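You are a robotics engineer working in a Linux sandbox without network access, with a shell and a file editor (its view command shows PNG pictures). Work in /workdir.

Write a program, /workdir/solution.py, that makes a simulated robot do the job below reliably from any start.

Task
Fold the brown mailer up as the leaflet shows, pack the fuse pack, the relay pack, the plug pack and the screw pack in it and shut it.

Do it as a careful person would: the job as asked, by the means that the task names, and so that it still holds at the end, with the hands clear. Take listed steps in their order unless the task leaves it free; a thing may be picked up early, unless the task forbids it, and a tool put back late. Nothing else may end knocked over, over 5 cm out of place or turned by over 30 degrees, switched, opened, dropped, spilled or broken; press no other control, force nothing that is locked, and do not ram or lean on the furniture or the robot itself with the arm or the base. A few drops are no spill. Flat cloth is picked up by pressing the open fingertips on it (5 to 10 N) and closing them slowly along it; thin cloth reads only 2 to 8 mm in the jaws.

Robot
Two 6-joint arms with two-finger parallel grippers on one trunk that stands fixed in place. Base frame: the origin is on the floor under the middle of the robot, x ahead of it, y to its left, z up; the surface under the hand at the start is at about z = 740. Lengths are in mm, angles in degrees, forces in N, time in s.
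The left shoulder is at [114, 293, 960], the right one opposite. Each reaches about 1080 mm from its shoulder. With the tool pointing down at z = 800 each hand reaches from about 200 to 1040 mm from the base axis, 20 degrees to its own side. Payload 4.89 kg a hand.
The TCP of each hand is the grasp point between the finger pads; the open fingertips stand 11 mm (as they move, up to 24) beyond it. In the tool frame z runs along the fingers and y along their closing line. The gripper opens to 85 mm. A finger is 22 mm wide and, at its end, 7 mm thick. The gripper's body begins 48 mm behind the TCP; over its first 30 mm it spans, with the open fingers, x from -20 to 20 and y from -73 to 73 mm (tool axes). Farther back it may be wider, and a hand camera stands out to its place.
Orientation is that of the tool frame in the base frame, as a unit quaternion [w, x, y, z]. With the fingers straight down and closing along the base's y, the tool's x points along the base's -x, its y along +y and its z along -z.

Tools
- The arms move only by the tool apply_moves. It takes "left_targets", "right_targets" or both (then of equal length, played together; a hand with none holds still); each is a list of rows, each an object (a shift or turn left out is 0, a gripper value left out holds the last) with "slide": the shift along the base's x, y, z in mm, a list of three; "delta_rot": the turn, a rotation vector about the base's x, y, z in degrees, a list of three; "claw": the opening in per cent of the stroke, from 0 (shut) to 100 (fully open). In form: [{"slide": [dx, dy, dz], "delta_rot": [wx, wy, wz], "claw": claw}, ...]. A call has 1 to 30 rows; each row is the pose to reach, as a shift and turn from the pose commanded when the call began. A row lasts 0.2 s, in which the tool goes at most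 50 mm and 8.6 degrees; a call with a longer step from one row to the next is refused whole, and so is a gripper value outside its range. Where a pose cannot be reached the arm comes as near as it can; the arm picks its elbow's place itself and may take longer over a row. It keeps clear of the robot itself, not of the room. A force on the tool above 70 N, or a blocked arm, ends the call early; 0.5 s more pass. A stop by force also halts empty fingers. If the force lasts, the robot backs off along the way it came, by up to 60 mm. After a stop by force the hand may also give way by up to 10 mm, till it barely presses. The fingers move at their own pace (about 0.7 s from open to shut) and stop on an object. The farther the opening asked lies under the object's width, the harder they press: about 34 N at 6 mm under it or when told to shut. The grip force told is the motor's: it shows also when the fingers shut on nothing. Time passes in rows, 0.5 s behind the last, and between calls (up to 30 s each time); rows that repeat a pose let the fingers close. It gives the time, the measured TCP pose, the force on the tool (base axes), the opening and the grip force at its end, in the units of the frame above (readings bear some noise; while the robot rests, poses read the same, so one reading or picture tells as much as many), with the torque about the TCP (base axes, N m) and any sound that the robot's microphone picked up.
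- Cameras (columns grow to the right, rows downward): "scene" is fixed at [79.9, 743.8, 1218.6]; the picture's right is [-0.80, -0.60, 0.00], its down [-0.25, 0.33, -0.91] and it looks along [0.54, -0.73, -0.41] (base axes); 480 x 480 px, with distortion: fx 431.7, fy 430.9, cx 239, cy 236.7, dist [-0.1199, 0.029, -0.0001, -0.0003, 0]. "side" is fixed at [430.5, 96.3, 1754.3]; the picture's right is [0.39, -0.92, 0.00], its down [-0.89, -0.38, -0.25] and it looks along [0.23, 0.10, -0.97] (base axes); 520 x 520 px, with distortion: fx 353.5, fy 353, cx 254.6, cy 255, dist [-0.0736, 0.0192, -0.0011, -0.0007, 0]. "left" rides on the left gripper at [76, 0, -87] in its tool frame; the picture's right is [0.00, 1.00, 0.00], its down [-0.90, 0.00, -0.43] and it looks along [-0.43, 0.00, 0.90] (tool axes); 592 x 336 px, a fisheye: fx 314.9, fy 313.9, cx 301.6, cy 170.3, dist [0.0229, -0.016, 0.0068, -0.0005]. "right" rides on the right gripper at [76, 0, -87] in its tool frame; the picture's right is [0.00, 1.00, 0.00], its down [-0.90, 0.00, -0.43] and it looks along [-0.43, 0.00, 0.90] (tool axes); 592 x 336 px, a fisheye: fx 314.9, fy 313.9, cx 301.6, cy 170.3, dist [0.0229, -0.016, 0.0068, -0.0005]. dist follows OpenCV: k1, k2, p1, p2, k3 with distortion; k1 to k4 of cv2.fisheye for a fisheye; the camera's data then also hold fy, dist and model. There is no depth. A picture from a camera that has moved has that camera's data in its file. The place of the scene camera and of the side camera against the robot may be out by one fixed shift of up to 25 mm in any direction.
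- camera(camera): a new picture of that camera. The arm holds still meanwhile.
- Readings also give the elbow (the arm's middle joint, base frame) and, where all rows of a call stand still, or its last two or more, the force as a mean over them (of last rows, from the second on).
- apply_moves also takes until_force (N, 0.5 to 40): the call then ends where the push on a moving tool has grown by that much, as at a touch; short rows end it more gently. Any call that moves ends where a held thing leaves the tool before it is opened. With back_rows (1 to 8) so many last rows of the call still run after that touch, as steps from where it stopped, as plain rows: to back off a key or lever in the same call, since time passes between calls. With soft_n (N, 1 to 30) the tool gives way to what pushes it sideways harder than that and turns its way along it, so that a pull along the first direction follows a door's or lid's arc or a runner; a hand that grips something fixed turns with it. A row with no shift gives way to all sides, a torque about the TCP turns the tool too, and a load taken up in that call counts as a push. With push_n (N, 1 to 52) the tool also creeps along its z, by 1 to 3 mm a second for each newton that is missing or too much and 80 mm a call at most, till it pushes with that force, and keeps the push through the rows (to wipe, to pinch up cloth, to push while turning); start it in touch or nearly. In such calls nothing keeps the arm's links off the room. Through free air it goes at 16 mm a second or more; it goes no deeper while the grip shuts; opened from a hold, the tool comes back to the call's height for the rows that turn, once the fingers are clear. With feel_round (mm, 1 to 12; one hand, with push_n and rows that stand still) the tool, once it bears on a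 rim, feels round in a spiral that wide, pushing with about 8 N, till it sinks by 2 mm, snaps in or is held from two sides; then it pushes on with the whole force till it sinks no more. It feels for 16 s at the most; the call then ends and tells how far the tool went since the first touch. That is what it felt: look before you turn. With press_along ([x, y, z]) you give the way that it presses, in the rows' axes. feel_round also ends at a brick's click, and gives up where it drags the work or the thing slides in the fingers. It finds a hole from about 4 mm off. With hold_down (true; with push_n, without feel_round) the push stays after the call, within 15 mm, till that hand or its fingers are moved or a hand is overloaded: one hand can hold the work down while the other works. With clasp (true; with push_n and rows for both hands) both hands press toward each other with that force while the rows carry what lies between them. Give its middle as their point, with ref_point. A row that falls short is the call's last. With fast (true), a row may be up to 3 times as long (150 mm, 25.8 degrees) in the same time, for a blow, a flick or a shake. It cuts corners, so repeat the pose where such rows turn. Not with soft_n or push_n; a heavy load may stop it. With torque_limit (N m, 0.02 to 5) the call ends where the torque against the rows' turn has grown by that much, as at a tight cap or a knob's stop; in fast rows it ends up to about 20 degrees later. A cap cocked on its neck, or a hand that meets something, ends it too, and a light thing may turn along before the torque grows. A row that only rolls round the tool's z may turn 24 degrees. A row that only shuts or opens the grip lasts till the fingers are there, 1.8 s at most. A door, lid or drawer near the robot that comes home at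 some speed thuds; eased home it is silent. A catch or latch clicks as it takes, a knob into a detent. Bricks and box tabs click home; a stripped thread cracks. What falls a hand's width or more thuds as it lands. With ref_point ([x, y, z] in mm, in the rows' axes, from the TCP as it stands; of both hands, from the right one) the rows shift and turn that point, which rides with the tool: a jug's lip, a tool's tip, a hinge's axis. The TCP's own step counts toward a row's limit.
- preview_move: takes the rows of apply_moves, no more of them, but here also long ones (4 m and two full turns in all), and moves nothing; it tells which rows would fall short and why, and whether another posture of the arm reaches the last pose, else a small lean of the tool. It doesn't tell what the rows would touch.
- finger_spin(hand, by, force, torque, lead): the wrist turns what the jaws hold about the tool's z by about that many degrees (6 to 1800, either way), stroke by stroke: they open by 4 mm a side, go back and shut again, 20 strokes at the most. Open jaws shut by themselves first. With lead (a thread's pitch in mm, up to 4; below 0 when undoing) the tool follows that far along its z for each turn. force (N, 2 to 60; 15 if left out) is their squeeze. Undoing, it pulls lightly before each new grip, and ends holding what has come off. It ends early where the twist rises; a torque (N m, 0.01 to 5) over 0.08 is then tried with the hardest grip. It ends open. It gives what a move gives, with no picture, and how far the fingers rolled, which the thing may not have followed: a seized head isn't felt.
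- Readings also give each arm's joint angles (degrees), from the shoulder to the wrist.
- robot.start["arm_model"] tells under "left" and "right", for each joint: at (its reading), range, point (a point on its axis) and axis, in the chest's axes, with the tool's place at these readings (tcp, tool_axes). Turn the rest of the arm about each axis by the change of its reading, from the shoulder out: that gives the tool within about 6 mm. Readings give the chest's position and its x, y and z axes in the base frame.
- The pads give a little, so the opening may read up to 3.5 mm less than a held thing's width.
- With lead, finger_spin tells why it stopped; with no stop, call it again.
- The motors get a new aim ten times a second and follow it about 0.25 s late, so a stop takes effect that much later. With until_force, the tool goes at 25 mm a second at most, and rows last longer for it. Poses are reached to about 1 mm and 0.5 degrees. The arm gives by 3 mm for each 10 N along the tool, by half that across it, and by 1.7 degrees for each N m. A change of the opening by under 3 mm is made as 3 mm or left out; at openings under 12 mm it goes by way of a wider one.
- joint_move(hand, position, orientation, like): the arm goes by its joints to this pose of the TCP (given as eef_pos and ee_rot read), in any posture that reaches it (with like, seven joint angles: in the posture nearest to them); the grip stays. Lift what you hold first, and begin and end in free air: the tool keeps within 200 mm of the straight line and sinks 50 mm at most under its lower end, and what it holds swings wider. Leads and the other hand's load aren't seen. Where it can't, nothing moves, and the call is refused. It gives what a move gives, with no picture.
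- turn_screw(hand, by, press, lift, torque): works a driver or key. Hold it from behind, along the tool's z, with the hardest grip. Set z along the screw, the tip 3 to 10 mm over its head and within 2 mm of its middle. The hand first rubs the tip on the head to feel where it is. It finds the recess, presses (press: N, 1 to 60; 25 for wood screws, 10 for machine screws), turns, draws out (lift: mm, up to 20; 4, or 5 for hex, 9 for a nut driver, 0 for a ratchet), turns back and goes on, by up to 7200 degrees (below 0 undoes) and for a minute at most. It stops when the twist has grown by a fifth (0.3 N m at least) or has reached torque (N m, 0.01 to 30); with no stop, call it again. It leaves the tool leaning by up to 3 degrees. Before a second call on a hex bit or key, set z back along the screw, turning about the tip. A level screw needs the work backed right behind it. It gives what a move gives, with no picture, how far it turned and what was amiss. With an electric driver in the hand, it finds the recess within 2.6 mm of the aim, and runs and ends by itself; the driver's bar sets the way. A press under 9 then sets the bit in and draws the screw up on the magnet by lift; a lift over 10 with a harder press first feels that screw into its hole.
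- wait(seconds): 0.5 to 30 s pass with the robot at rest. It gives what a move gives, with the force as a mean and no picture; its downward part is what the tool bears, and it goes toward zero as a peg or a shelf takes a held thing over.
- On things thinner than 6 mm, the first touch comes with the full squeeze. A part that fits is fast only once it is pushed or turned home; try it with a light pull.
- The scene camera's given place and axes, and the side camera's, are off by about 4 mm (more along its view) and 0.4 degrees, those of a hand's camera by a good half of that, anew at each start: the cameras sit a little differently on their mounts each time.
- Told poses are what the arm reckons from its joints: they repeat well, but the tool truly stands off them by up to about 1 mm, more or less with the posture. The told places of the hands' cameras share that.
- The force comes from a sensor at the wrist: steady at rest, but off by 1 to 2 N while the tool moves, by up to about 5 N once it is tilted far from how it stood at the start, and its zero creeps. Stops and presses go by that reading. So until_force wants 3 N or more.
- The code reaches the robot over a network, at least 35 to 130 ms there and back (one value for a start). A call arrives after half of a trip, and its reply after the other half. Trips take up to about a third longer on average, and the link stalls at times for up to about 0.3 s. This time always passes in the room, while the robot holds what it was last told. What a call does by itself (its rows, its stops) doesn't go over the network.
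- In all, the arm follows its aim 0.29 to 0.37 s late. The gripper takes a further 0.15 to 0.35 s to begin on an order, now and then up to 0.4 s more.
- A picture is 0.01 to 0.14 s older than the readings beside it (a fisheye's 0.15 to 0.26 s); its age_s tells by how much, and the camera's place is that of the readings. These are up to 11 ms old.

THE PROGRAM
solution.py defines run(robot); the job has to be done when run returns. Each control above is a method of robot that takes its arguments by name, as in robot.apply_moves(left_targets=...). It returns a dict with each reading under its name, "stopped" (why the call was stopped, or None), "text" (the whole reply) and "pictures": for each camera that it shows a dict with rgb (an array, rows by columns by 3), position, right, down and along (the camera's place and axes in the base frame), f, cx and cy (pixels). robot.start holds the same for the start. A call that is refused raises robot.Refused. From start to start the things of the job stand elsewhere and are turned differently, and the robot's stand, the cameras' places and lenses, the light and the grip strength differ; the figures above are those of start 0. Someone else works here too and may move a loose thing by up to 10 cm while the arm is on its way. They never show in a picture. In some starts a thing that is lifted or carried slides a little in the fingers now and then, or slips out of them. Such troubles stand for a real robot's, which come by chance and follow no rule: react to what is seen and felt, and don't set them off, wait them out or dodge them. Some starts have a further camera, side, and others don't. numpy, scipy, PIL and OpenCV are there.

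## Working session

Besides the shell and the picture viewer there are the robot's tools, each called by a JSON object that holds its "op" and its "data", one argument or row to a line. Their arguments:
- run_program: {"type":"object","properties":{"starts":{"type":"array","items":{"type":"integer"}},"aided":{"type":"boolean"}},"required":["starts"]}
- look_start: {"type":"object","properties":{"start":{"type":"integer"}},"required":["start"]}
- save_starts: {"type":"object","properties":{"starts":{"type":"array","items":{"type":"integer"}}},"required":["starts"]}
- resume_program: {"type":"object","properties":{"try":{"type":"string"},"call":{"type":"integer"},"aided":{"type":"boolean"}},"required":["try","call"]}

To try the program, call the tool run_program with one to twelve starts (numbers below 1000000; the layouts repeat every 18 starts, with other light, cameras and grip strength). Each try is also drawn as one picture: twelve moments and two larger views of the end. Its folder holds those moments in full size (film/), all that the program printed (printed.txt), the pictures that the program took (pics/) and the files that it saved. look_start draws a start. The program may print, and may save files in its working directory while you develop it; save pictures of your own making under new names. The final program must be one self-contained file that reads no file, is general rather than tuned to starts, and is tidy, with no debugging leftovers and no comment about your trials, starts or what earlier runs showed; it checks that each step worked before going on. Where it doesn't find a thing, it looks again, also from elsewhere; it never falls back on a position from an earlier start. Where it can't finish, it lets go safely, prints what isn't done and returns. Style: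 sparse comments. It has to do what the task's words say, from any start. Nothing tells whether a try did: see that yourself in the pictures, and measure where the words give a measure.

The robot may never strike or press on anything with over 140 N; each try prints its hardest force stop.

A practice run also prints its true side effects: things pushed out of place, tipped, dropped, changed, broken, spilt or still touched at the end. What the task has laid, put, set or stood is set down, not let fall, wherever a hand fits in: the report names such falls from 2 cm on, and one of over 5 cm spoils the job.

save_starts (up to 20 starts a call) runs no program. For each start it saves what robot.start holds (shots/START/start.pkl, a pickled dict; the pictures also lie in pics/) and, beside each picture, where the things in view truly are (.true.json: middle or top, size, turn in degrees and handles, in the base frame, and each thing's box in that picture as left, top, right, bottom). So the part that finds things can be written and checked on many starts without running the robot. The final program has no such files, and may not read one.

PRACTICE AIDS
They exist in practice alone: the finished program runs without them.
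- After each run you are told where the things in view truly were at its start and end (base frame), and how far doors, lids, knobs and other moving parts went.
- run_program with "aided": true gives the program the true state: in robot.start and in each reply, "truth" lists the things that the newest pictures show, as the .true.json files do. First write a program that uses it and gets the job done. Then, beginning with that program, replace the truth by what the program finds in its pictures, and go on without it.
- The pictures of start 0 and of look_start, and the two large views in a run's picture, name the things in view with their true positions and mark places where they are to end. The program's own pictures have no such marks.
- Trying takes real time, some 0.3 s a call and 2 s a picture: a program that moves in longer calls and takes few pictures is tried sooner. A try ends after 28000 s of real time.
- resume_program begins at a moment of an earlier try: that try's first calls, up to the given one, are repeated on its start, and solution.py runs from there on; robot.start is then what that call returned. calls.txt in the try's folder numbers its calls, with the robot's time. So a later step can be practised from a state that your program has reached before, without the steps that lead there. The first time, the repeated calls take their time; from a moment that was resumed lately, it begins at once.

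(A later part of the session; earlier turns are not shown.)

View /workdir/dev/o012.png

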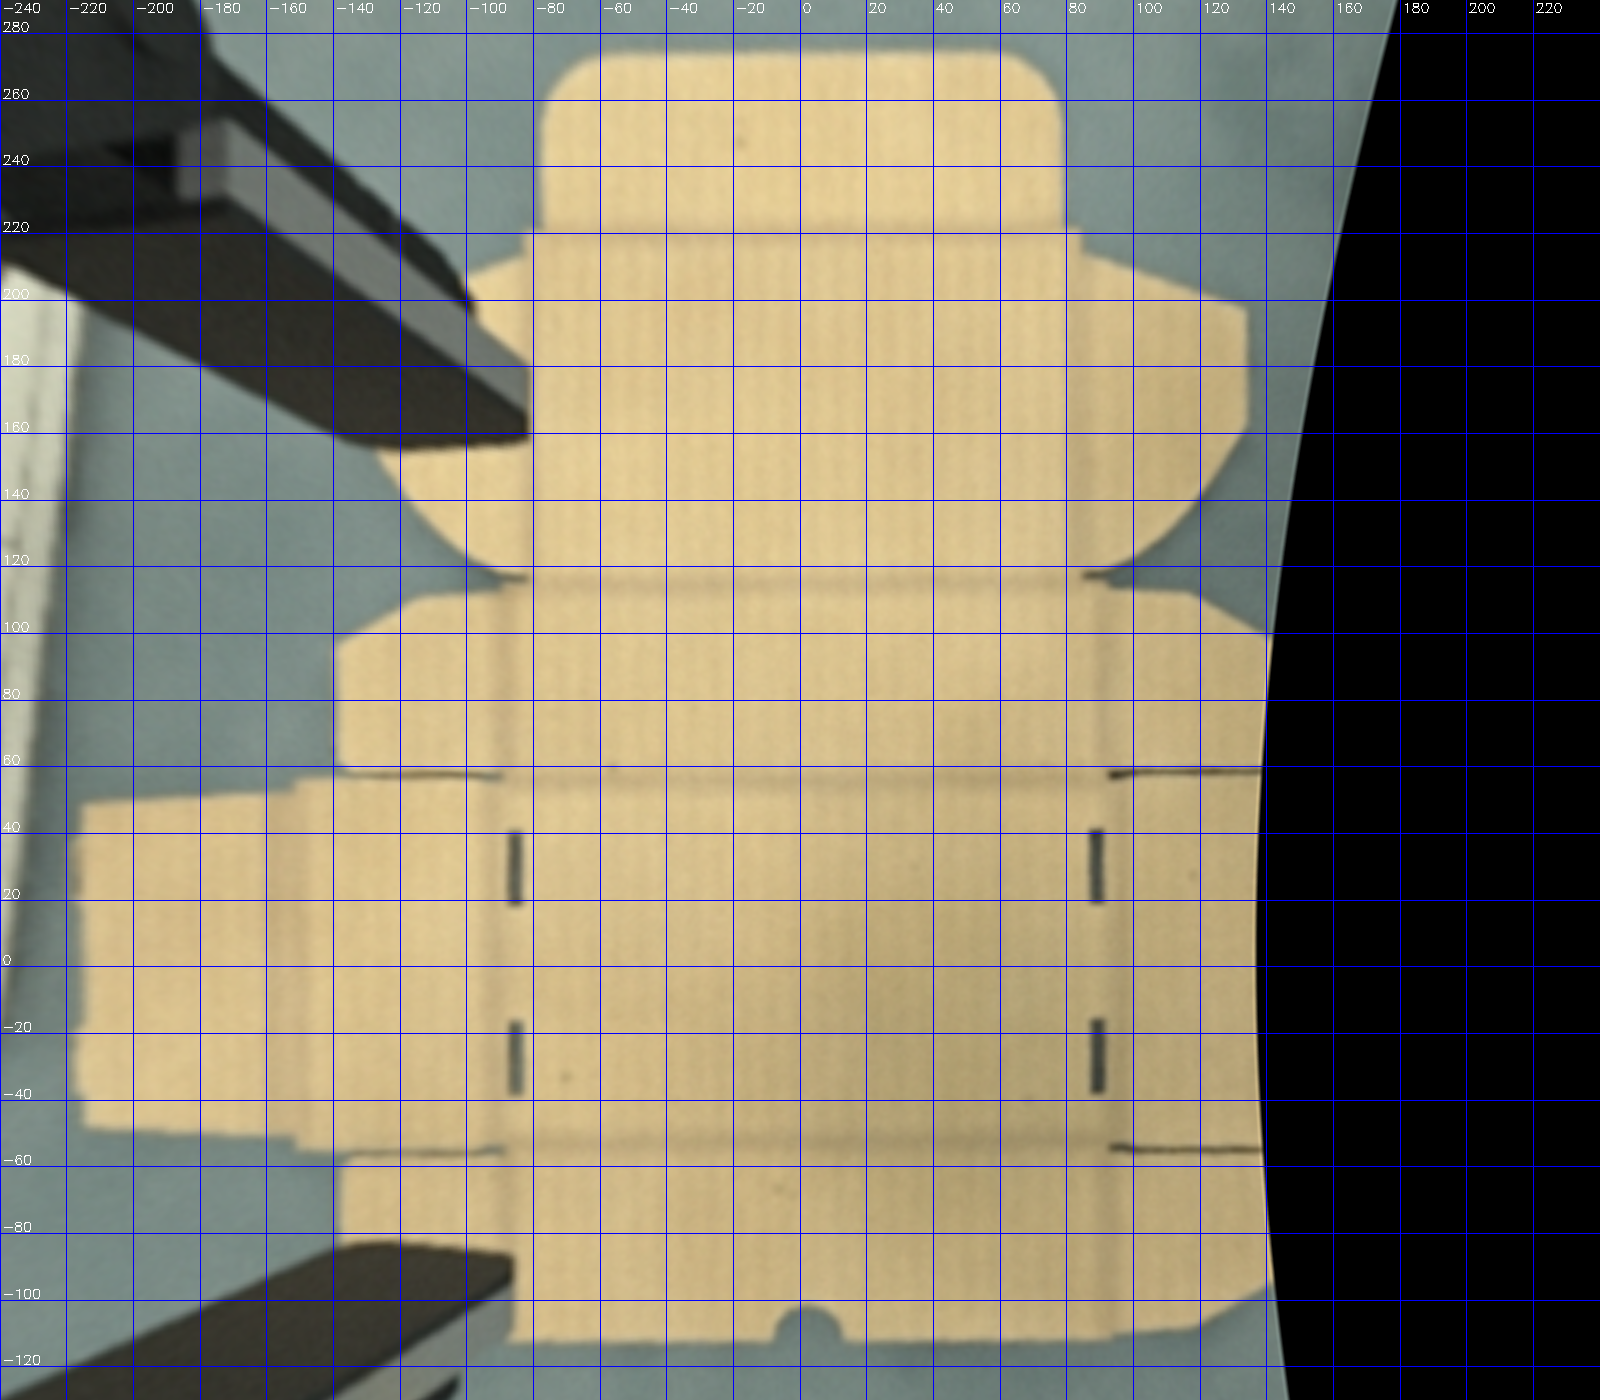

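```bash
cd /workdir; pip list 2>/dev/null | head -30; cat > dev/base.py <<'E'
import numpy as np, cv2
from scipy.spatial.transform import Rotation as Rot

np.set_printoptions(precision=1, suppress=True, linewidth=200)
HANDS = ('left', 'right')
DOWN = np.diag([-1., 1., -1.])
def Rx(a): return Rot.from_euler('x', a, degrees=True).as_matrix()
def Ry(a): return Rot.from_euler('y', a, degrees=True).as_matrix()
def Rz(a): return Rot.from_euler('z', a, degrees=True).as_matrix()
def q2m(q): return Rot.from_quat([q[1], q[2], q[3], q[0]]).as_matrix()
def rv(R): return np.degrees(Rot.from_matrix(R).as_rotvec())
def vr(v): return Rot.from_rotvec(np.radians(v)).as_matrix()
def V(*a): return np.array(a, float)
def unit(v): return np.asarray(v, float) / np.linalg.norm(v)
def sin(a): return np.sin(np.radians(a))
def cos(a): return np.cos(np.radians(a))
def tip_len(gap): return np.sqrt(57.5 ** 2 - (37 - (85.2 - gap) / 2) ** 2) - 33

class Arms:
    def __init__(s, robot):
        s.r = robot; s.last = robot.start
        s.p, s.R = {}, {}
        for h in HANDS: s.sync(h)
    def sync(s, h):
        s.p[h] = s.pos(h); s.R[h] = q2m(s.last[h + '_ee_rot'])
    def pos(s, h): return np.array(s.last[h + '_eef_pos'], float)
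    def force(s, h): return np.array(s.last[h + '_contact_force'], float)
    def gap(s, h): return s.last[h + '_finger_gap']
    def move(s, step=40, astep=8, hold=0, **kw):
        """left=/right=: list of (p, R, gap) waypoints, played together."""
        ways = {h: kw.pop(h) for h in HANDS if h in kw}
        ways = {h: w for h, w in ways.items() if w}
        cur = {h: (s.p[h], s.R[h]) for h in ways}
        poses = {h: [] for h in ways}
        for i in range(max(map(len, ways.values()))):
            goal = {}
            for h, w in ways.items():
                p, R, g = w[min(i, len(w) - 1)]
                goal[h] = (cur[h][0] if p is None else np.array(p, float), cur[h][1] if R is None else R, g)
            n = max(1, *(int(np.ceil(max(np.linalg.norm(goal[h][0] - cur[h][0]) / step, np.linalg.norm(rv(goal[h][1] @ cur[h][1].T)) / astep) - 1e-6)) for h in ways))
            for h in ways:
                (p0, R0), (p, R, g) = cur[h], goal[h]
                w = rv(R @ R0.T)
                poses[h] += [(p0 + (p - p0) * k / n, vr(w * k / n) @ R0, g) for k in range(1, n + 1)]
                cur[h] = (p, R)
        for h in ways: poses[h] += poses[h][-1:] * hold
        for k in range(0, len(next(iter(poses.values()))), 30):
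            args = {}
            for h in ways:
                rows = []
                for a, b, g in poses[h][k:k + 30]:
                    row = dict(slide=list(map(float, a - s.p[h])), delta_rot=list(map(float, rv(b @ s.R[h].T))))
                    if g is not None: row['claw'] = float(np.clip(g / 85.2 * 100, 0, 100))
                    rows.append(row)
                args[h + '_targets'] = rows
            s.last = s.r.apply_moves(**args, **kw)
            for h in ways: s.p[h], s.R[h] = poses[h][k:k + 30][-1][:2]
            if s.last['stopped'] or 'push_n' in kw:
                for h in ways: s.sync(h)
            if s.last['stopped']: break
        return s.last
    def go(s, h, p=None, R=None, gap=None, **kw):
        return s.move(**{h: [(p, R, gap)]}, **kw)

class Frame:
    def __init__(s, o, yaw): s.o = np.array(o, float); s.yaw = yaw; s.M = Rz(yaw)
    def P(s, *p): return s.o + s.M @ (V(*p) if len(p) == 3 else np.asarray(p[0], float))
    def inv(s, p): return s.M.T @ (np.asarray(p, float) - s.o)
    def R(s, z, x=None, y=None):
        z = unit(z)
        if x is None: x = np.cross(y, z)
        x = unit(np.asarray(x, float) - z * (z @ x))
        return s.M @ np.column_stack([x, np.cross(z, x), z])
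    def pose(s, tip, R, gap=0, off=(0, 0, 0)):
        return (s.P(tip) - R @ (V(0, 0, tip_len(gap)) + off), R, gap)

SHORT = {'front wall': 'F', 'back wall': 'B', 'lid': 'lid', 'tuck flap': 'tuck'}
def short(n):
    n = n[13:]
    return SHORT.get(n) or ''.join(w[0] for w in n.split()).upper()
def truth(A, cam=None):
    if cam: A.last = dict(A.last, truth=A.r.camera(camera=cam).get('truth'))
    return {t['name']: t for t in A.last.get('truth') or []}
def true_frame(A, cam=None):
    m = truth(A, cam)['brown mailer']
    return Frame([m['centre'][0], m['centre'][1], 740], m['yaw'])
def rep(A, B, tag, cam=None):
    T = truth(A, cam)
    s = ' '.join(f"{short(n)}={t['now']:.0f}" for n, t in sorted(T.items()) if 'now' in t and abs(t['now']) >= 1)
    m = T.get('brown mailer')
    if m: s += f" | box {B.inv(m['centre'])} {m['yaw'] - B.yaw:.0f} t{m['tilt']}"
    for h in HANDS:
        tip = A.pos(h) + q2m(A.last[h + '_ee_rot'])[:, 2] * tip_len(min(A.gap(h), 85.2))
        s += f" | {h[0]} {B.inv(tip)} F{B.M.T @ A.force(h)} g{A.gap(h):.0f}"
    extra = [l for l in A.last['text'].split('\n') if not l.startswith(('left', 'right', 'chest', 't:'))]
    print(tag, s, A.last['stopped'] or '', *extra)
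E
cat > dev/e1.py <<'E'
def run(robot):
    A = Arms(robot); B = true_frame(A)
    RL = B.R([sin(45), 0, -cos(45)], y=[0, 1, 0] if 0 else [0, -1, 0])
    print(RL)
    RR = B.R([0, 0, -1], x=[0, -1, 0])
    A.move(left=[B.pose((-50, 20, 100), RL)], right=[B.pose((40, -125, 100), RR)])
    rep(A, B, 'above')
    A.move(left=[B.pose((-50, 20, 20), RL)], right=[B.pose((40, -128, 10), RR)])
    rep(A, B, 'low')
    A.move(left=[B.pose((-50, 20, 0), RL)], until_force=5, step=3)
    rep(A, B, 'ltouch')
    A.go('left', push_n=20, hold_down=True, hold=4, press_along=[0, 0, -1])
    rep(A, B, 'lhold')
    A.move(right=[B.pose((40, -128, -6), RR)], until_force=3, step=2)
    rep(A, B, 'rtouch')
    A.go('right', A.p['right'] + V(0, 0, 1), hold=2)
    rep(A, B, 'rup')
    A.go('right', A.p['right'] + B.M @ V(0, 8, 0), until_force=5, step=1)
    rep(A, B, 'edge')
    p0 = A.p['right'].copy()
    for a in (3, 6, 10, 15, 20, 30):
        A.go('right', p0 + B.M @ V(0, 59 * (1 - cos(a)), 59 * sin(a)), step=2, hold=1)
        rep(A, B, f'arc{a}', 'side' if a in (3, 30) else None)
    robot.camera(camera='right')
    A.go('right', A.p['right'] + B.M @ V(0, -20, 0), step=5, hold=1)
    rep(A, B, 'rel', 'side')
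E
cat > dev/mk.sh <<'E'
#!/bin/bash
cd /workdir; cat dev/base.py "$@" > solution.py
E
chmod +x dev/mk.sh; dev/mk.sh dev/e1.py
```

```text
(no output)
```

{"op": "run_program", "data": {
  "starts": [3],
  "aided": true
}}

```text
start 3: the program ran to its end; ended at 26 s after 18 calls; force stops 0; side effects: sk box is still touched; picture: runs/003_start3/film.png
truly, at the start (base frame, mm): brown mailer middle [625.0, -15.0, 741.0], turned -94.0 degrees; fuse pack middle [843.0, 255.0, 748.0], turned -179.0 degrees; brown mailer inside top [629.0, -15.0, 743.0], turned -94.0 degrees; relay pack middle [616.0, 426.0, 748.0], turned -138.0 degrees; plug pack middle [555.0, -277.0, 748.0], turned 125.0 degrees; screw pack middle [650.0, -330.0, 748.0], turned -116.0 degrees; brown mailer right inner wall middle [613.0, -203.0, 741.0], turned to 0.0 degrees (shut 90.0, open 0.0); brown mailer right wall top middle [615.0, -170.0, 741.0], turned to 0.0 degrees (shut 90.0, open 0.0); brown mailer right back ear middle [700.0, -133.0, 741.0], turned to 0.0 degrees (shut 90.0, open 0.0); brown mailer right outer wall middle [617.0, -138.0, 741.0], turned to -0.0 degrees (shut 90.0, open 0.0); brown mailer left inner wall middle [637.0, 173.0, 741.0], turned to 0.0 degrees (shut 90.0, open 0.0); brown mailer right lid wing middle [784.0, -129.0, 741.0], turned to 0.0 degrees (shut 90.0, open 0.0); brown mailer left wall top middle [635.0, 141.0, 741.0], turned to 0.0 degrees (shut 90.0, open 0.0); brown mailer right front ear middle [536.0, -123.0, 741.0], turned to -0.0 degrees (shut 90.0, open 0.0); brown mailer left outer wall middle [633.0, 108.0, 741.0], turned to -0.0 degrees (shut 90.0, open 0.0); brown mailer left front ear middle [550.0, 104.0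, 741.0], turned to -0.0 degrees (shut 90.0, open 0.0)
truly, at the end (base frame, mm): brown mailer middle [626.0, -15.0, 741.0], turned -93.0 degrees; fuse pack middle [843.0, 255.0, 748.0], turned -179.0 degrees; brown mailer inside top [630.0, -15.0, 743.0], turned -93.0 degrees; relay pack middle [616.0, 426.0, 748.0], turned -138.0 degrees; plug pack middle [555.0, -277.0, 748.0], turned 125.0 degrees; screw pack middle [650.0, -330.0, 748.0], turned -116.0 degrees; brown mailer left outer wall middle [633.0, 108.0, 742.0], turned to 0.0 degrees (shut 90.0, open 0.0); brown mailer left back ear middle [715.0, 94.0, 742.0], turned to 0.0 degrees (shut 90.0, open 0.0); brown mailer front wall middle [543.0, -10.0, 742.0], turned to 1.3 degrees (shut 90.0, open 0.0); brown mailer left wall top middle [635.0, 141.0, 742.0], turned to -0.0 degrees (shut 90.0, open 0.0); brown mailer back wall middle [710.0, -20.0, 741.0], turned to 0.0 degrees (shut 90.0, open 0.0); brown mailer right front ear middle [538.0, -124.0, 742.0], turned to -0.0 degrees (shut 90.0, open 0.0); brown mailer left front ear middle [551.0, 103.0, 742.0], turned to 0.0 degrees (shut 90.0, open 0.0); brown mailer left inner wall middle [637.0, 173.0, 742.0], turned to -0.0 degrees (shut 90.0, open 0.0); brown mailer left lid wing middle [798.0, 79.0, 742.0], turned to -0.0 degrees (shut 90.0, open 0.0); brown mailer lid middle [791.0, -24.0, 742.0], turned to -0.0 degrees (shut 90.0, open 0.0)
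truly, parts that move: brown mailer right inner wall turns from 90 (shut) to 0 (open) degrees: 0 at the start, 0 to 0 on the way, 0 at the end; brown mailer right wall top turns from 90 (shut) to 0 (open) degrees: 0 at the start, 0 to 0 on the way, 0 at the end; brown mailer right back ear turns from 90 (shut) to 0 (open) degrees: 0 at the start, 0 to 0 on the way, 0 at the end; brown mailer right outer wall turns from 90 (shut) to 0 (open) degrees: -0 at the start, -0 to -0 on the way, 0 at the end; brown mailer left inner wall turns from 90 (shut) to 0 (open) degrees: 0 at the start, 0 to 0 on the way, -0 at the end; brown mailer right lid wing turns from 90 (shut) to 0 (open) degrees: 0 at the start, 0 to 0 on the way, 0 at the end; brown mailer left wall top turns from 90 (shut) to 0 (open) degrees: 0 at the start, 0 to 0 on the way, -0 at the end; brown mailer right front ear turns from 90 (shut) to 0 (open) degrees: -0 at the start, -0 to -0 on the way, -0 at the end
 | box [0. 0. 1.] 0 t0 | l [-50.   20.   10.3] F[ 1.5 -0.6  0.2] g0 | r [  40.3 -128.5   10. ] F[-0.1 -0.   0.1] g0 stopped in row 6 (left hand): the force on the tool changed by as much as was asked; the commanded pose now lies on the row's line, as far along as the tool got stopped in row 6 (left hand): the force on the tool changed by as much as was asked; the commanded pose now lies on the row's line, as far along as the tool got
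lhold  | box [0. 0. 1.] 0 t0 | l [-50.   20.1   9.5] F[ 1.8 -5.6 19.6] g0 | r [  40.3 -128.9   10.3] F[ 0.  -0.5  0. ] g0 
rtouch  | box [0. 0. 1.] 0 t0 | l [-50.1  20.1   9.5] F[ 1.9 -5.4 19.8] g0 | r [  39.9 -129.5   -0.6] F[ 0.2 -0.2  0.1] g0 stopped in row 8 (right hand): the force on the tool changed by as much as was asked; the commanded pose now lies on the row's line, as far along as the tool got stopped in row 8 (right hand): the force on the tool changed by as much as was asked; the commanded pose now lies on the row's line, as far along as the tool got
rup  | box [0. 0. 1.] 0 t0 | l [-50.   20.1   9.5] F[ 1.9 -5.3 19.6] g0 | r [  40.2 -129.     0.1] F[-0.3 -0.7  0.2] g0 
edge  | box [-0.1  1.   1. ] 1 t0 | l [-50.3  20.8   9.6] F[ 1.7 -3.7 19.3] g0 | r [  40.8 -122.2    0.3] F[-0.5  0.2  0.5] g0 stopped in row 8 (right hand): the force on the tool changed by as much as was asked; the commanded pose now lies on the row's line, as far along as the tool got stopped in row 8 (right hand): the force on the tool changed by as much as was asked; the commanded pose now lies on the row's line, as far along as the tool got
arc3 F=1 | box [-0.1  1.   1. ] 1 t0 | l [-50.3  20.8   9.7] F[ 1.7 -3.4 19.1] g0 | r [  40.3 -122.2    3.2] F[ 0.6 -2.8 -0.8] g0 
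arc6 F=1 | box [-0.1  1.   1. ] 1 t0 | l [-50.4  20.9   9.6] F[ 1.8 -3.5 19.1] g0 | r [  40.2 -122.3    6.8] F[ 0.  -0.6 -0.3] g0 
arc10 F=1 | box [-0.1  1.   1. ] 1 t0 | l [-50.4  20.9   9.6] F[ 1.6 -3.4 18.6] g0 | r [  40.6 -121.2   10.9] F[ 0.  -0.4 -0.2] g0 
arc15 F=1 | box [-0.1  1.   1. ] 1 t0 | l [-50.4  20.9   9.6] F[ 1.7 -3.1 19. ] g0 | r [  40.  -120.1   16.1] F[-0.2  0.3 -0.1] g0 
arc20 F=1 | box [-0.1  1.   1. ] 1 t0 | l [-50.4  20.9   9.6] F[ 1.6 -3.  19.1] g0 | r [  40.3 -118.5   20.2] F[-0.   0.2 -0.5] g0 
arc30 F=1 | box [-0.1  1.   1. ] 1 t0 | l [-50.4  20.9   9.7] F[ 1.8 -3.3 18.7] g0 | r [  40.3 -114.4   29.7] F[ 0.2 -0.1 -0.3] g0 
rel F=1 | box [-0.1  1.   1. ] 1 t0 | l [-50.4  20.9   9.6] F[ 1.7 -3.  19. ] g0 | r [  39.9 -134.5   29.8] F[ 0.1 -0.5 -0.1] g0
```

View /workdir/runs/003_start3/film.png

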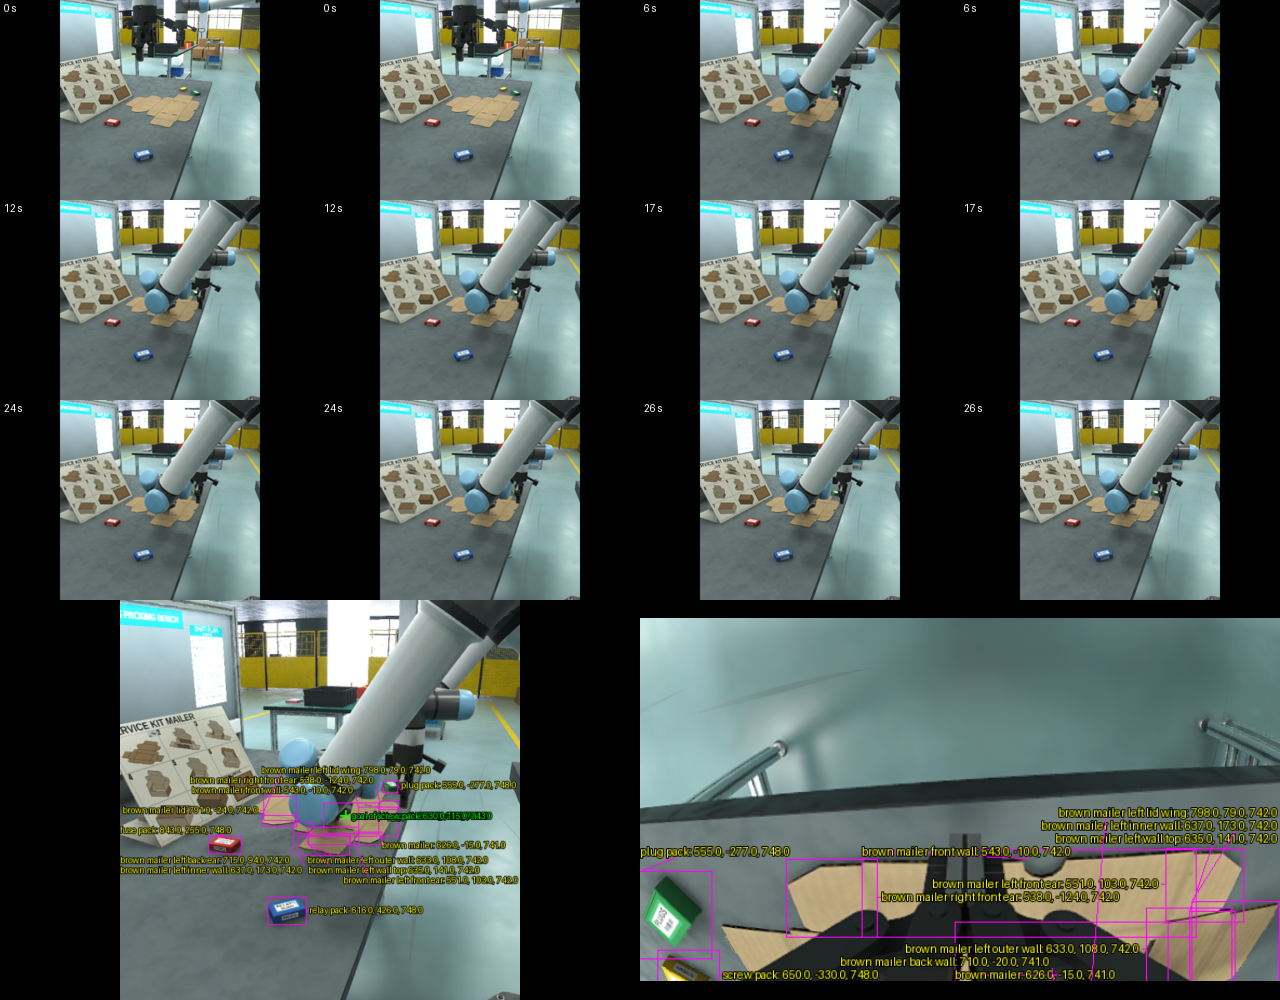

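```bash
cd /workdir; python3 - <<'E'
s=open('dev/base.py').read()
s=s.replace("""    print(tag, s, A.last['stopped'] or '', *extra)""","""    extra = [e.replace('the commanded pose now lies on the row', '#').split('#')[0].replace('the force on the tool changed by as much as was asked', 'touch') for e in extra]
    log(f"[{A.n} {A.last['t']:.0f}s]", tag, s, *extra)
def log(*a):
    with open('log.txt', 'a') as f: print(*a, file=f)""")
s=s.replace("s.p, s.R = {}, {}","s.p, s.R = {}, {}; s.n = 0")
s=s.replace("s.last = s.r.apply_moves(**args, **kw)","s.last = s.r.apply_moves(**args, **kw); s.n += 1")
s=s.replace("if cam: A.last =","if cam: A.n += 1; A.last =")
open('dev/base.py','w').write(s)
E
cat > dev/e1.py <<'E'
def run(robot):
    A = Arms(robot); B = true_frame(A)
    RL = B.R([sin(35), 0, -cos(35)], x=[-1, 0, 0])
    RR = B.R([0, 0, -1], y=[0, 1, 0])
    A.move(left=[B.pose((-50, 25, 100), RL, 50)], right=[B.pose((40, -128, 100), RR)])
    A.move(left=[B.pose((-50, 25, 14), RL, 50)], right=[B.pose((40, -128, 8), RR)])
    rep(A, B, 'low')
    A.move(left=[B.pose((-50, 25, 0), RL, 50)], until_force=5, step=3)
    A.go('left', push_n=30, hold_down=True, hold=4, press_along=[0, 0, -1])
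    rep(A, B, 'lhold')
    A.move(right=[B.pose((40, -128, -6), RR)], until_force=3, step=2)
    rep(A, B, 'rtouch')
    A.go('right', A.p['right'] + V(0, 0, .5), hold=2)
    A.go('right', A.p['right'] + B.M @ V(0, 14, 0), until_force=3, step=2)
    rep(A, B, 'edge')
    A.go('right', A.p['right'] + B.M @ V(0, 1.2, 0), hold=2)
    rep(A, B, 'pre')
    p0 = A.p['right'].copy()
    for a in (3, 6, 10, 15, 20, 30):
        A.go('right', p0 + B.M @ V(0, 59 * (1 - cos(a)), 59 * sin(a)), step=2, hold=2)
        rep(A, B, f'arc{a}', 'side' if a in (3, 30) else None)
    A.go('right', A.p['right'] + B.M @ V(0, -20, 0), step=5, hold=1)
    rep(A, B, 'rel', 'side')
E
dev/mk.sh dev/e1.py; cat > dev/L <<'E'
#!/bin/bash
d=$(ls -d /workdir/runs/* | tail -1); echo $d; cat $(find $d -name log.txt)
E
chmod +x dev/L
```

```text
(no output)
```

{"op": "run_program", "data": {
  "starts": [3],
  "aided": true
}}

```text
start 3: the program ran to its end; ended at 28 s after 18 calls; force stops 0; side effects: sk box is still touched; sk box back is still touched; picture: runs/004_start3/film.png
truly, at the start (base frame, mm): brown mailer middle [625.0, -15.0, 741.0], turned -94.0 degrees; fuse pack middle [843.0, 255.0, 748.0], turned -179.0 degrees; brown mailer inside top [629.0, -15.0, 743.0], turned -94.0 degrees; relay pack middle [616.0, 426.0, 748.0], turned -138.0 degrees; plug pack middle [555.0, -277.0, 748.0], turned 125.0 degrees; screw pack middle [650.0, -330.0, 748.0], turned -116.0 degrees; brown mailer right inner wall middle [613.0, -203.0, 741.0], turned to 0.0 degrees (shut 90.0, open 0.0); brown mailer right wall top middle [615.0, -170.0, 741.0], turned to 0.0 degrees (shut 90.0, open 0.0); brown mailer right back ear middle [700.0, -133.0, 741.0], turned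 to 0.0 degrees (shut 90.0, open 0.0); brown mailer right outer wall middle [617.0, -138.0, 741.0], turned to -0.0 degrees (shut 90.0, open 0.0); brown mailer left inner wall middle [637.0, 173.0, 741.0], turned to 0.0 degrees (shut 90.0, open 0.0); brown mailer right lid wing middle [784.0, -129.0, 741.0], turned to 0.0 degrees (shut 90.0, open 0.0); brown mailer left wall top middle [635.0, 141.0, 741.0], turned to 0.0 degrees (shut 90.0, open 0.0); brown mailer right front ear middle [536.0, -123.0, 741.0], turned to -0.0 degrees (shut 90.0, open 0.0); brown mailer left outer wall middle [633.0, 108.0, 741.0], turned to -0.0 degrees (shut 90.0, open 0.0); brown mailer left front ear middle [550.0, 104.0, 741.0], turned to -0.0 degrees (shut 90.0, open 0.0)
truly, at the end (base frame, mm): brown mailer middle [625.0, -15.0, 741.0], turned -94.0 degrees; fuse pack middle [843.0, 255.0, 748.0], turned -179.0 degrees; brown mailer inside top [629.0, -15.0, 743.0], turned -94.0 degrees; relay pack middle [616.0, 426.0, 748.0], turned -138.0 degrees; plug pack middle [555.0, -277.0, 748.0], turned 125.0 degrees; screw pack middle [650.0, -330.0, 748.0], turned -116.0 degrees; brown mailer left outer wall middle [633.0, 108.0, 742.0], turned to 0.0 degrees (shut 90.0, open 0.0); brown mailer left back ear middle [714.0, 93.0, 742.0], turned to 0.0 degrees (shut 90.0, open 0.0); brown mailer front wall middle [542.0, -10.0, 742.0], turned to 0.0 degrees (shut 90.0, open 0.0); brown mailer back wall middle [709.0, -20.0, 741.0], turned to 0.0 degrees (shut 90.0, open 0.0); brown mailer left wall top middle [635.0, 141.0, 742.0], turned to -0.0 degrees (shut 90.0, open 0.0); brown mailer right front ear middle [536.0, -123.0, 742.0], turned to -0.0 degrees (shut 90.0, open 0.0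); brown mailer left front ear middle [550.0, 104.0, 742.0], turned to 0.0 degrees (shut 90.0, open 0.0); brown mailer left inner wall middle [637.0, 173.0, 742.0], turned to -0.0 degrees (shut 90.0, open 0.0); brown mailer left lid wing middle [797.0, 78.0, 742.0], turned to 0.0 degrees (shut 90.0, open 0.0); brown mailer lid middle [790.0, -25.0, 742.0], turned to -0.0 degrees (shut 90.0, open 0.0)
truly, parts that move: brown mailer right inner wall turns from 90 (shut) to 0 (open) degrees: 0 at the start, 0 to 0 on the way, 0 at the end; brown mailer right wall top turns from 90 (shut) to 0 (open) degrees: 0 at the start, 0 to 0 on the way, 0 at the end; brown mailer right back ear turns from 90 (shut) to 0 (open) degrees: 0 at the start, 0 to 0 on the way, 0 at the end; brown mailer right outer wall turns from 90 (shut) to 0 (open) degrees: -0 at the start, -0 to -0 on the way, 0 at the end; brown mailer left inner wall turns from 90 (shut) to 0 (open) degrees: 0 at the start, 0 to 0 on the way, -0 at the end; brown mailer right lid wing turns from 90 (shut) to 0 (open) degrees: 0 at the start, 0 to 0 on the way, 0 at the end; brown mailer left wall top turns from 90 (shut) to 0 (open) degrees: 0 at the start, 0 to 0 on the way, -0 at the end; brown mailer right front ear turns from 90 (shut) to 0 (open) degrees: -0 at the start, -0 to -0 on the way, -0 at the end
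```

```bash
/workdir/dev/L
```

```text
/workdir/runs/004_start3
[2 5s] low  | box [0. 0. 1.] 0 t0 | l [-50.   25.3  14. ] F[ 1.7 -1.1 -0.6] g50 | r [  39.6 -128.7    8.2] F[-0.1  0.1  0.5] g0
[4 9s] lhold  | box [0. 0. 1.] 0 t0 | l [-50.1  25.9   8.2] F[ 1.  -5.6 28.8] g52 | r [  39.8 -128.9    8.6] F[-0.2 -0.   0.1] g0
[5 11s] rtouch  | box [0. 0. 1.] 0 t0 | l [-50.1  26.    8.2] F[ 0.7 -5.5 28.7] g52 | r [  39.9 -129.7   -0.5] F[-0.1 -0.2  0.5] g0 stopped in row 7 (right hand): touch; 
[7 14s] edge  | box [0. 0. 1.] 0 t0 | l [-50.1  26.    8.2] F[ 0.9 -4.7 28.5] g52 | r [  39.4 -124.4    0.2] F[-0.1 -0.5  0. ] g0 stopped in row 4 (right hand): touch; 
[8 15s] pre  | box [0. 0. 1.] 0 t0 | l [-50.1  26.    8.2] F[ 0.8 -5.4 28.9] g52 | r [  39.5 -123.9    0.1] F[ 0.  -0.5  0.3] g0
[10 17s] arc3  | box [0. 0. 1.] 0 t0 | l [-50.1  26.    8.2] F[ 1.  -5.  28.7] g52 | r [  39.3 -124.     3.3] F[ 0.  -0.3  0. ] g0
[11 18s] arc6  | box [0. 0. 1.] 0 t0 | l [-50.1  26.    8.2] F[ 0.8 -4.8 28.8] g52 | r [  40.1 -123.8    6. ] F[ 0.  -0.2  0.4] g0
[12 20s] arc10  | box [0. 0. 1.] 0 t0 | l [-50.1  26.1   8.2] F[ 1.  -4.9 28.7] g52 | r [  39.4 -123.1   10.7] F[-0.1 -0.3  0.1] g0
[13 22s] arc15  | box [0. 0. 1.] 0 t0 | l [-50.1  26.1   8.2] F[ 0.8 -5.  28.4] g52 | r [  39.6 -121.7   15.2] F[-0.2 -0.3 -0.1] g0
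[14 24s] arc20  | box [0. 0. 1.] 0 t0 | l [-50.1  26.1   8.2] F[ 1.2 -4.9 28.8] g52 | r [  39.4 -119.8   20.3] F[-0.4 -0.2  0. ] g0
[16 26s] arc30  | box [0. 0. 1.] 0 t0 | l [-50.1  26.1   8.2] F[ 0.9 -4.8 28.7] g52 | r [  39.8 -115.5   29.3] F[-0.1 -0.4  0.3] g0
[18 28s] rel  | box [0. 0. 1.] 0 t0 | l [-50.   26.1   8.2] F[ 0.9 -4.6 28.7] g52 | r [  39.9 -135.8   29.4] F[ 0.2 -0.1 -0.2] g0
```

```bash
cd /workdir; cat > dev/e1.py <<'E'
def run(robot):
    A = Arms(robot); B = true_frame(A)
    RL = B.R([sin(35), 0, -cos(35)], x=[-1, 0, 0])
    RR = B.R([0, 0, -1], y=[0, 1, 0])
    A.move(left=[B.pose((-50, 0, 100), RL, 50)], right=[B.pose((40, -128, 100), RR)])
    A.move(left=[B.pose((-50, 0, 14), RL, 50)], right=[B.pose((40, -128, 8), RR)])
    A.move(left=[B.pose((-50, 0, 0), RL, 50)], until_force=5, step=3)
    A.go('left', push_n=30, hold_down=True, hold=4, press_along=[0, 0, -1])
    A.move(right=[B.pose((40, -128, -6), RR)], until_force=5, step=2)
    rep(A, B, 'rtouch')
    A.go('right', A.p['right'] + V(0, 0, .8) + B.M @ V(0, 5, 0), hold=2)
    rep(A, B, 'near')
    d = list(map(float, B.M[:, 1]))
    A.go('right', push_n=8, hold=5, press_along=d)
    rep(A, B, 'pre')
    for i in range(3):
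        A.go('right', A.p['right'] + V(0, 0, 3), push_n=8, step=1, press_along=d)
        rep(A, B, 'up', 'side' if i == 0 else None)
    for i in range(5):
        A.go('right', A.p['right'] + B.M @ V(0, 3, 5), step=2, hold=2)
        rep(A, B, f'arc')
    A.go('right', A.p['right'] + B.M @ V(0, -20, 0), step=5, hold=1)
    rep(A, B, 'rel', 'side')
E
dev/mk.sh dev/e1.py
```

```text
(no output)
```

{"op": "run_program", "data": {
  "starts": [3],
  "aided": true
}}

```text
start 3: the program ran to its end; ended at 28 s after 18 calls; force stops 0; side effects: sk box is still touched; picture: runs/005_start3/film.png
truly, at the start (base frame, mm): brown mailer middle [625.0, -15.0, 741.0], turned -94.0 degrees; fuse pack middle [843.0, 255.0, 748.0], turned -179.0 degrees; brown mailer inside top [629.0, -15.0, 743.0], turned -94.0 degrees; relay pack middle [616.0, 426.0, 748.0], turned -138.0 degrees; plug pack middle [555.0, -277.0, 748.0], turned 125.0 degrees; screw pack middle [650.0, -330.0, 748.0], turned -116.0 degrees; brown mailer right inner wall middle [613.0, -203.0, 741.0], turned to 0.0 degrees (shut 90.0, open 0.0); brown mailer right wall top middle [615.0, -170.0, 741.0], turned to 0.0 degrees (shut 90.0, open 0.0); brown mailer right back ear middle [700.0, -133.0, 741.0], turned to 0.0 degrees (shut 90.0, open 0.0); brown mailer right outer wall middle [617.0, -138.0, 741.0], turned to -0.0 degrees (shut 90.0, open 0.0); brown mailer left inner wall middle [637.0, 173.0, 741.0], turned to 0.0 degrees (shut 90.0, open 0.0); brown mailer right lid wing middle [784.0, -129.0, 741.0], turned to 0.0 degrees (shut 90.0, open 0.0); brown mailer left wall top middle [635.0, 141.0, 741.0], turned to 0.0 degrees (shut 90.0, open 0.0); brown mailer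 right front ear middle [536.0, -123.0, 741.0], turned to -0.0 degrees (shut 90.0, open 0.0); brown mailer left outer wall middle [633.0, 108.0, 741.0], turned to -0.0 degrees (shut 90.0, open 0.0); brown mailer left front ear middle [550.0, 104.0, 741.0], turned to -0.0 degrees (shut 90.0, open 0.0)
truly, at the end (base frame, mm): brown mailer middle [627.0, -15.0, 741.0], turned -93.0 degrees; fuse pack middle [843.0, 255.0, 748.0], turned -179.0 degrees; brown mailer inside top [631.0, -15.0, 743.0], turned -93.0 degrees; relay pack middle [616.0, 426.0, 748.0], turned -138.0 degrees; plug pack middle [555.0, -277.0, 748.0], turned 125.0 degrees; screw pack middle [650.0, -330.0, 748.0], turned -116.0 degrees; brown mailer left outer wall middle [633.0, 108.0, 741.0], turned to 0.0 degrees (shut 90.0, open 0.0); brown mailer front wall middle [544.0, -11.0, 741.0], turned to 0.0 degrees (shut 90.0, open 0.0); brown mailer left wall top middle [635.0, 141.0, 742.0], turned to -0.0 degrees (shut 90.0, open 0.0); brown mailer left back ear middle [715.0, 95.0, 742.0], turned to 0.0 degrees (shut 90.0, open 0.0); brown mailer left front ear middle [551.0, 103.0, 742.0], turned to 0.0 degrees (shut 90.0, open 0.0); brown mailer right front ear middle [540.0, -124.0, 742.0], turned to 0.0 degrees (shut 90.0, open 0.0); brown mailer back wall middle [711.0, -18.0, 741.0], turned to 0.0 degrees (shut 90.0, open 0.0); brown mailer left inner wall middle [636.0, 173.0, 742.0], turned to -0.0 degrees (shut 90.0, open 0.0); brown mailer right outer wall middle [622.0, -137.0, 742.0], turned to 0.2 degrees (shut 90.0, open 0.0); brown mailer left lid wing middle [798.0, 81.0, 742.0], turned to 0.0 degrees (shut 90.0, open 0.0)
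truly, parts that move: brown mailer right inner wall turns from 90 (shut) to 0 (open) degrees: 0 at the start, 0 to 0 on the way, 0 at the end; brown mailer right wall top turns from 90 (shut) to 0 (open) degrees: 0 at the start, 0 to 0 on the way, -0 at the end; brown mailer right back ear turns from 90 (shut) to 0 (open) degrees: 0 at the start, 0 to 0 on the way, 0 at the end; brown mailer right outer wall turns from 90 (shut) to 0 (open) degrees: -0 at the start, -0 to 0.2 on the way, 0.2 at the end; brown mailer left inner wall turns from 90 (shut) to 0 (open) degrees: 0 at the start, 0 to 0 on the way, -0 at the end; brown mailer right lid wing turns from 90 (shut) to 0 (open) degrees: 0 at the start, 0 to 0 on the way, 0 at the end; brown mailer left wall top turns from 90 (shut) to 0 (open) degrees: 0 at the start, 0 to 0 on the way, -0 at the end; brown mailer right front ear turns from 90 (shut) to 0 (open) degrees: -0 at the start, -0 to -0 on the way, 0 at the end
```

```bash
/workdir/dev/L
```

```text
/workdir/runs/005_start3
[5 10s] rtouch  | box [0. 0. 1.] 0 t0 | l [-50.2   1.1   8.3] F[ 3.  -3.  29.4] g52 | r [  40.2 -129.6   -0.2] F[-0.1 -0.8  0.3] g0 stopped in row 7 (right hand): touch; 
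[6 11s] near  | box [0. 0. 1.] 0 t0 | l [-50.2   1.1   8.3] F[ 3.3 -2.8 29.5] g52 | r [  40.  -124.3   -0.1] F[ 0.  -0.4 -0.4] g0
[7 13s] pre  | box [-0.1  1.   1. ] 1 t0 | l [-50.4   1.6   8.2] F[ 3.1 -2.1 28.7] g52 | r [  40.8 -116.9   -0.2] F[ 0.9 -6.1  0.6] g0
[9 15s] up F=2 | box [-0.1  1.   1. ] 1 t0 | l [-50.5   1.7   8.2] F[ 2.9 -1.7 28.5] g52 | r [  41.  -116.5    1.7] F[ 0.4 -7.2 -0.8] g0
[10 16s] up F=5 | box [-0.1  1.   1. ] 1 t0 | l [-50.5   1.6   8.2] F[ 3.  -1.5 28.6] g52 | r [  41.1 -115.9    4.8] F[ 0.6 -7.  -1.1] g0
[11 18s] up F=8 | box [-0.1  1.   1. ] 1 t0 | l [-50.6   1.7   8.2] F[ 2.9 -1.2 28.3] g52 | r [  41.1 -115.6    8.1] F[ 0.6 -6.8 -1.9] g0
[12 19s] arc F=12 | box [-0.1  2.   1. ] 1 t0 | l [-50.7   2.1   8.2] F[ 3.  -0.2 28.1] g52 | r [  41.4 -113.3   12.6] F[ 3.3 -9.  -2.2] g0
[13 21s] arc  | box [-0.1  2.   1. ] 1 t0 | l [-50.7   2.1   8.2] F[ 2.8 -0.9 28.3] g52 | r [  40.8 -106.4   19.2] F[ 0.1 -0.4  0. ] g0
[14 23s] arc  | box [-0.1  2.   1. ] 1 t0 | l [-50.7   2.1   8.2] F[ 2.7 -0.7 28.5] g52 | r [  40.1 -103.4   24.1] F[ 0.  -0.4 -0.2] g0
[15 25s] arc  | box [-0.1  2.   1. ] 1 t0 | l [-50.7   2.1   8.2] F[ 2.8 -0.8 28.3] g52 | r [  40.9 -100.7   29.2] F[-0.1 -0.4  0.3] g0
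[16 26s] arc  | box [-0.1  2.   1. ] 1 t0 | l [-50.7   2.1   8.2] F[ 2.6 -0.6 28.5] g52 | r [ 40.5 -97.6  34.4] F[-0.1 -0.4 -0.3] g0
[18 28s] rel  | box [-0.1  2.   1. ] 1 t0 | l [-50.7   2.1   8.2] F[ 2.7 -0.4 28.4] g52 | r [  40.1 -117.6   34.3] F[-0.1 -0.1  0. ] g0
```

```bash
cd /workdir; cat > dev/e1.py <<'E'
def run(robot):
    A = Arms(robot); B = true_frame(A)
    RL = B.R([sin(35), 0, -cos(35)], x=[-1, 0, 0])
    RR = B.R([0, 0, -1], y=[0, 1, 0])
    U = 30
    A.move(left=[B.pose((-15, 10, 100), RL, 40)], right=[B.pose((U, -128, 100), RR)])
    A.move(left=[B.pose((-15, 10, 14), RL, 40)], right=[B.pose((U, -128, 8), RR)])
    A.move(left=[B.pose((-15, 10, 0), RL, 40)], until_force=5, step=3)
    A.go('left', push_n=35, hold_down=True, hold=4, press_along=[0, 0, -1])
    A.move(right=[B.pose((U, -128, -6), RR)], until_force=5, step=2)
    rep(A, B, 'rtouch')
    A.go('right', A.p['right'] + V(0, 0, .5) + B.M @ V(0, 5, 0), hold=2)
    d = list(map(float, B.M[:, 1]))
    A.go('right', push_n=7, hold=5, press_along=d)
    rep(A, B, 'pre', 'side')
    arc = lambda a: B.M @ V(0, 59 * (1 - cos(a)), 59 * sin(a))
    for a0, a1 in ((0, 10), (10, 20), (20, 30), (30, 45)):
        p0 = A.p['right'] - arc(a0)
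        d = list(map(float, B.M @ V(0, cos(a0), -sin(a0))))
        A.move(right=[(p0 + arc(a), RR, 0) for a in np.linspace(a0, a1, 6)[1:]], push_n=7, press_along=d, hold=2)
        rep(A, B, f'up{a1}')
    A.go('right', A.p['right'] + B.M @ V(0, -10, 15), step=5, hold=1)
    A.sync('right')
    rep(A, B, 'rel', 'side')
    A.last = robot.wait(seconds=20); rep(A, B, 'wait')
E
dev/mk.sh dev/e1.py
```

```text
(no output)
```

{"op": "run_program", "data": {
  "starts": [3],
  "aided": true
}}

```text
start 3: the program ran to its end; ended at 45 s after 15 calls; force stops 0; side effects: sk box is still touched; picture: runs/006_start3/film.png
truly, at the start (base frame, mm): brown mailer middle [625.0, -15.0, 741.0], turned -94.0 degrees; fuse pack middle [843.0, 255.0, 748.0], turned -179.0 degrees; brown mailer inside top [629.0, -15.0, 743.0], turned -94.0 degrees; relay pack middle [616.0, 426.0, 748.0], turned -138.0 degrees; plug pack middle [555.0, -277.0, 748.0], turned 125.0 degrees; screw pack middle [650.0, -330.0, 748.0], turned -116.0 degrees; brown mailer right inner wall middle [613.0, -203.0, 741.0], turned to 0.0 degrees (shut 90.0, open 0.0); brown mailer right wall top middle [615.0, -170.0, 741.0], turned to 0.0 degrees (shut 90.0, open 0.0); brown mailer right back ear middle [700.0, -133.0, 741.0], turned to 0.0 degrees (shut 90.0, open 0.0); brown mailer right outer wall middle [617.0, -138.0, 741.0], turned to -0.0 degrees (shut 90.0, open 0.0); brown mailer left inner wall middle [637.0, 173.0, 741.0], turned to 0.0 degrees (shut 90.0, open 0.0); brown mailer right lid wing middle [784.0, -129.0, 741.0], turned to 0.0 degrees (shut 90.0, open 0.0); brown mailer left wall top middle [635.0, 141.0, 741.0], turned to 0.0 degrees (shut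 90.0, open 0.0); brown mailer right front ear middle [536.0, -123.0, 741.0], turned to -0.0 degrees (shut 90.0, open 0.0); brown mailer left outer wall middle [633.0, 108.0, 741.0], turned to -0.0 degrees (shut 90.0, open 0.0); brown mailer left front ear middle [550.0, 104.0, 741.0], turned to -0.0 degrees (shut 90.0, open 0.0)
truly, at the end (base frame, mm): brown mailer middle [625.0, -15.0, 741.0], turned -94.0 degrees; fuse pack middle [843.0, 255.0, 748.0], turned -179.0 degrees; brown mailer inside top [629.0, -15.0, 743.0], turned -94.0 degrees; relay pack middle [616.0, 426.0, 748.0], turned -138.0 degrees; plug pack middle [555.0, -277.0, 748.0], turned 125.0 degrees; screw pack middle [650.0, -330.0, 748.0], turned -116.0 degrees; brown mailer front wall middle [542.0, -10.0, 742.0], turned to 0.0 degrees (shut 90.0, open 0.0); brown mailer back wall middle [709.0, -20.0, 741.0], turned to 0.0 degrees (shut 90.0, open 0.0); brown mailer left outer wall middle [633.0, 108.0, 741.0], turned to 0.0 degrees (shut 90.0, open 0.0); brown mailer right front ear middle [536.0, -123.0, 742.0], turned to 0.0 degrees (shut 90.0, open 0.0); brown mailer left back ear middle [715.0, 93.0, 742.0], turned to 0.0 degrees (shut 90.0, open 0.0); brown mailer left front ear middle [551.0, 104.0, 742.0], turned to 0.0 degrees (shut 90.0, open 0.0); brown mailer left wall top middle [635.0, 141.0, 742.0], turned to -0.0 degrees (shut 90.0, open 0.0); brown mailer right outer wall middle [618.0, -138.0, 741.0], turned to 0.0 degrees (shut 90.0, open 0.0); brown mailer right wall top middle [616.0, -170.0, 742.0], turned to -0.0 degrees (shut 90.0, open 0.0); brown mailer lid middle [791.0, -25.0, 742.0], turned to -0.0 degrees (shut 90.0, open 0.0)
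truly, parts that move: brown mailer right inner wall turns from 90 (shut) to 0 (open) degrees: 0 at the start, 0 to 0 on the way, 0 at the end; brown mailer right wall top turns from 90 (shut) to 0 (open) degrees: 0 at the start, 0 to 0 on the way, -0 at the end; brown mailer right back ear turns from 90 (shut) to 0 (open) degrees: 0 at the start, 0 to 0 on the way, 0 at the end; brown mailer right outer wall turns from 90 (shut) to 0 (open) degrees: -0 at the start, -0 to -0 on the way, 0 at the end; brown mailer left inner wall turns from 90 (shut) to 0 (open) degrees: 0 at the start, 0 to 0 on the way, 0 at the end; brown mailer right lid wing turns from 90 (shut) to 0 (open) degrees: 0 at the start, 0 to 0 on the way, 0 at the end; brown mailer left wall top turns from 90 (shut) to 0 (open) degrees: 0 at the start, 0 to 0 on the way, -0 at the end; brown mailer right front ear turns from 90 (shut) to 0 (open) degrees: -0 at the start, -0 to -0 on the way, 0 at the end
```

```bash
/workdir/dev/L
```

```text
/workdir/runs/006_start3
[5 11s] rtouch  | box [0. 0. 1.] 0 t0 | l [-14.7  10.8   8.1] F[ 3.4 -5.3 35.8] g42 | r [  29.  -128.7   -0.3] F[-0.2 -0.2  0. ] g0 stopped in row 7 (right hand): touch; 
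[8 14s] pre  | box [0. 0. 1.] 0 t0 | l [-14.7  10.9   8.1] F[ 3.5 -5.1 35.3] g42 | r [  29.3 -114.6    2.2] F[ 0.7 -3.2  4.4] g0
[9 16s] up10  | box [0. 0. 1.] 0 t0 | l [-14.8  10.9   8.1] F[ 3.4 -5.5 35.8] g42 | r [  30.2 -104.6   10.1] F[-0.2 -0.6  0.5] g0
[10 18s] up20  | box [0. 0. 1.] 0 t0 | l [-14.8  10.9   8.1] F[ 3.7 -5.2 35.5] g42 | r [ 29.7 -89.6  17.6] F[ 0.1 -0.4 -0.2] g0
[11 21s] up30  | box [0. 0. 1.] 0 t0 | l [-14.8  10.9   8.1] F[ 3.7 -5.  35.3] g42 | r [ 30.3 -74.6  23.3] F[ 0.  -0.5  0.2] g0
[12 23s] up45  | box [0. 0. 1.] 0 t0 | l [-14.8  11.    8.1] F[ 3.5 -4.7 35.3] g42 | r [ 30.  -55.5  30.3] F[-0.2 -0.2 -0.1] g0
[14 25s] rel  | box [0. 0. 1.] 0 t0 | l [-14.8  11.    8.1] F[ 3.6 -5.1 35.5] g42 | r [ 30.2 -66.   45.3] F[-0.1 -0.   0.2] g0
[14 45s] wait  | box [0. 0. 1.] 0 t0 | l [-14.8  11.1   8.1] F[ 3.3 -4.6 35.7] g42 | r [ 30.2 -66.   45.3] F[-0.1 -0.3  0.1] g0
```

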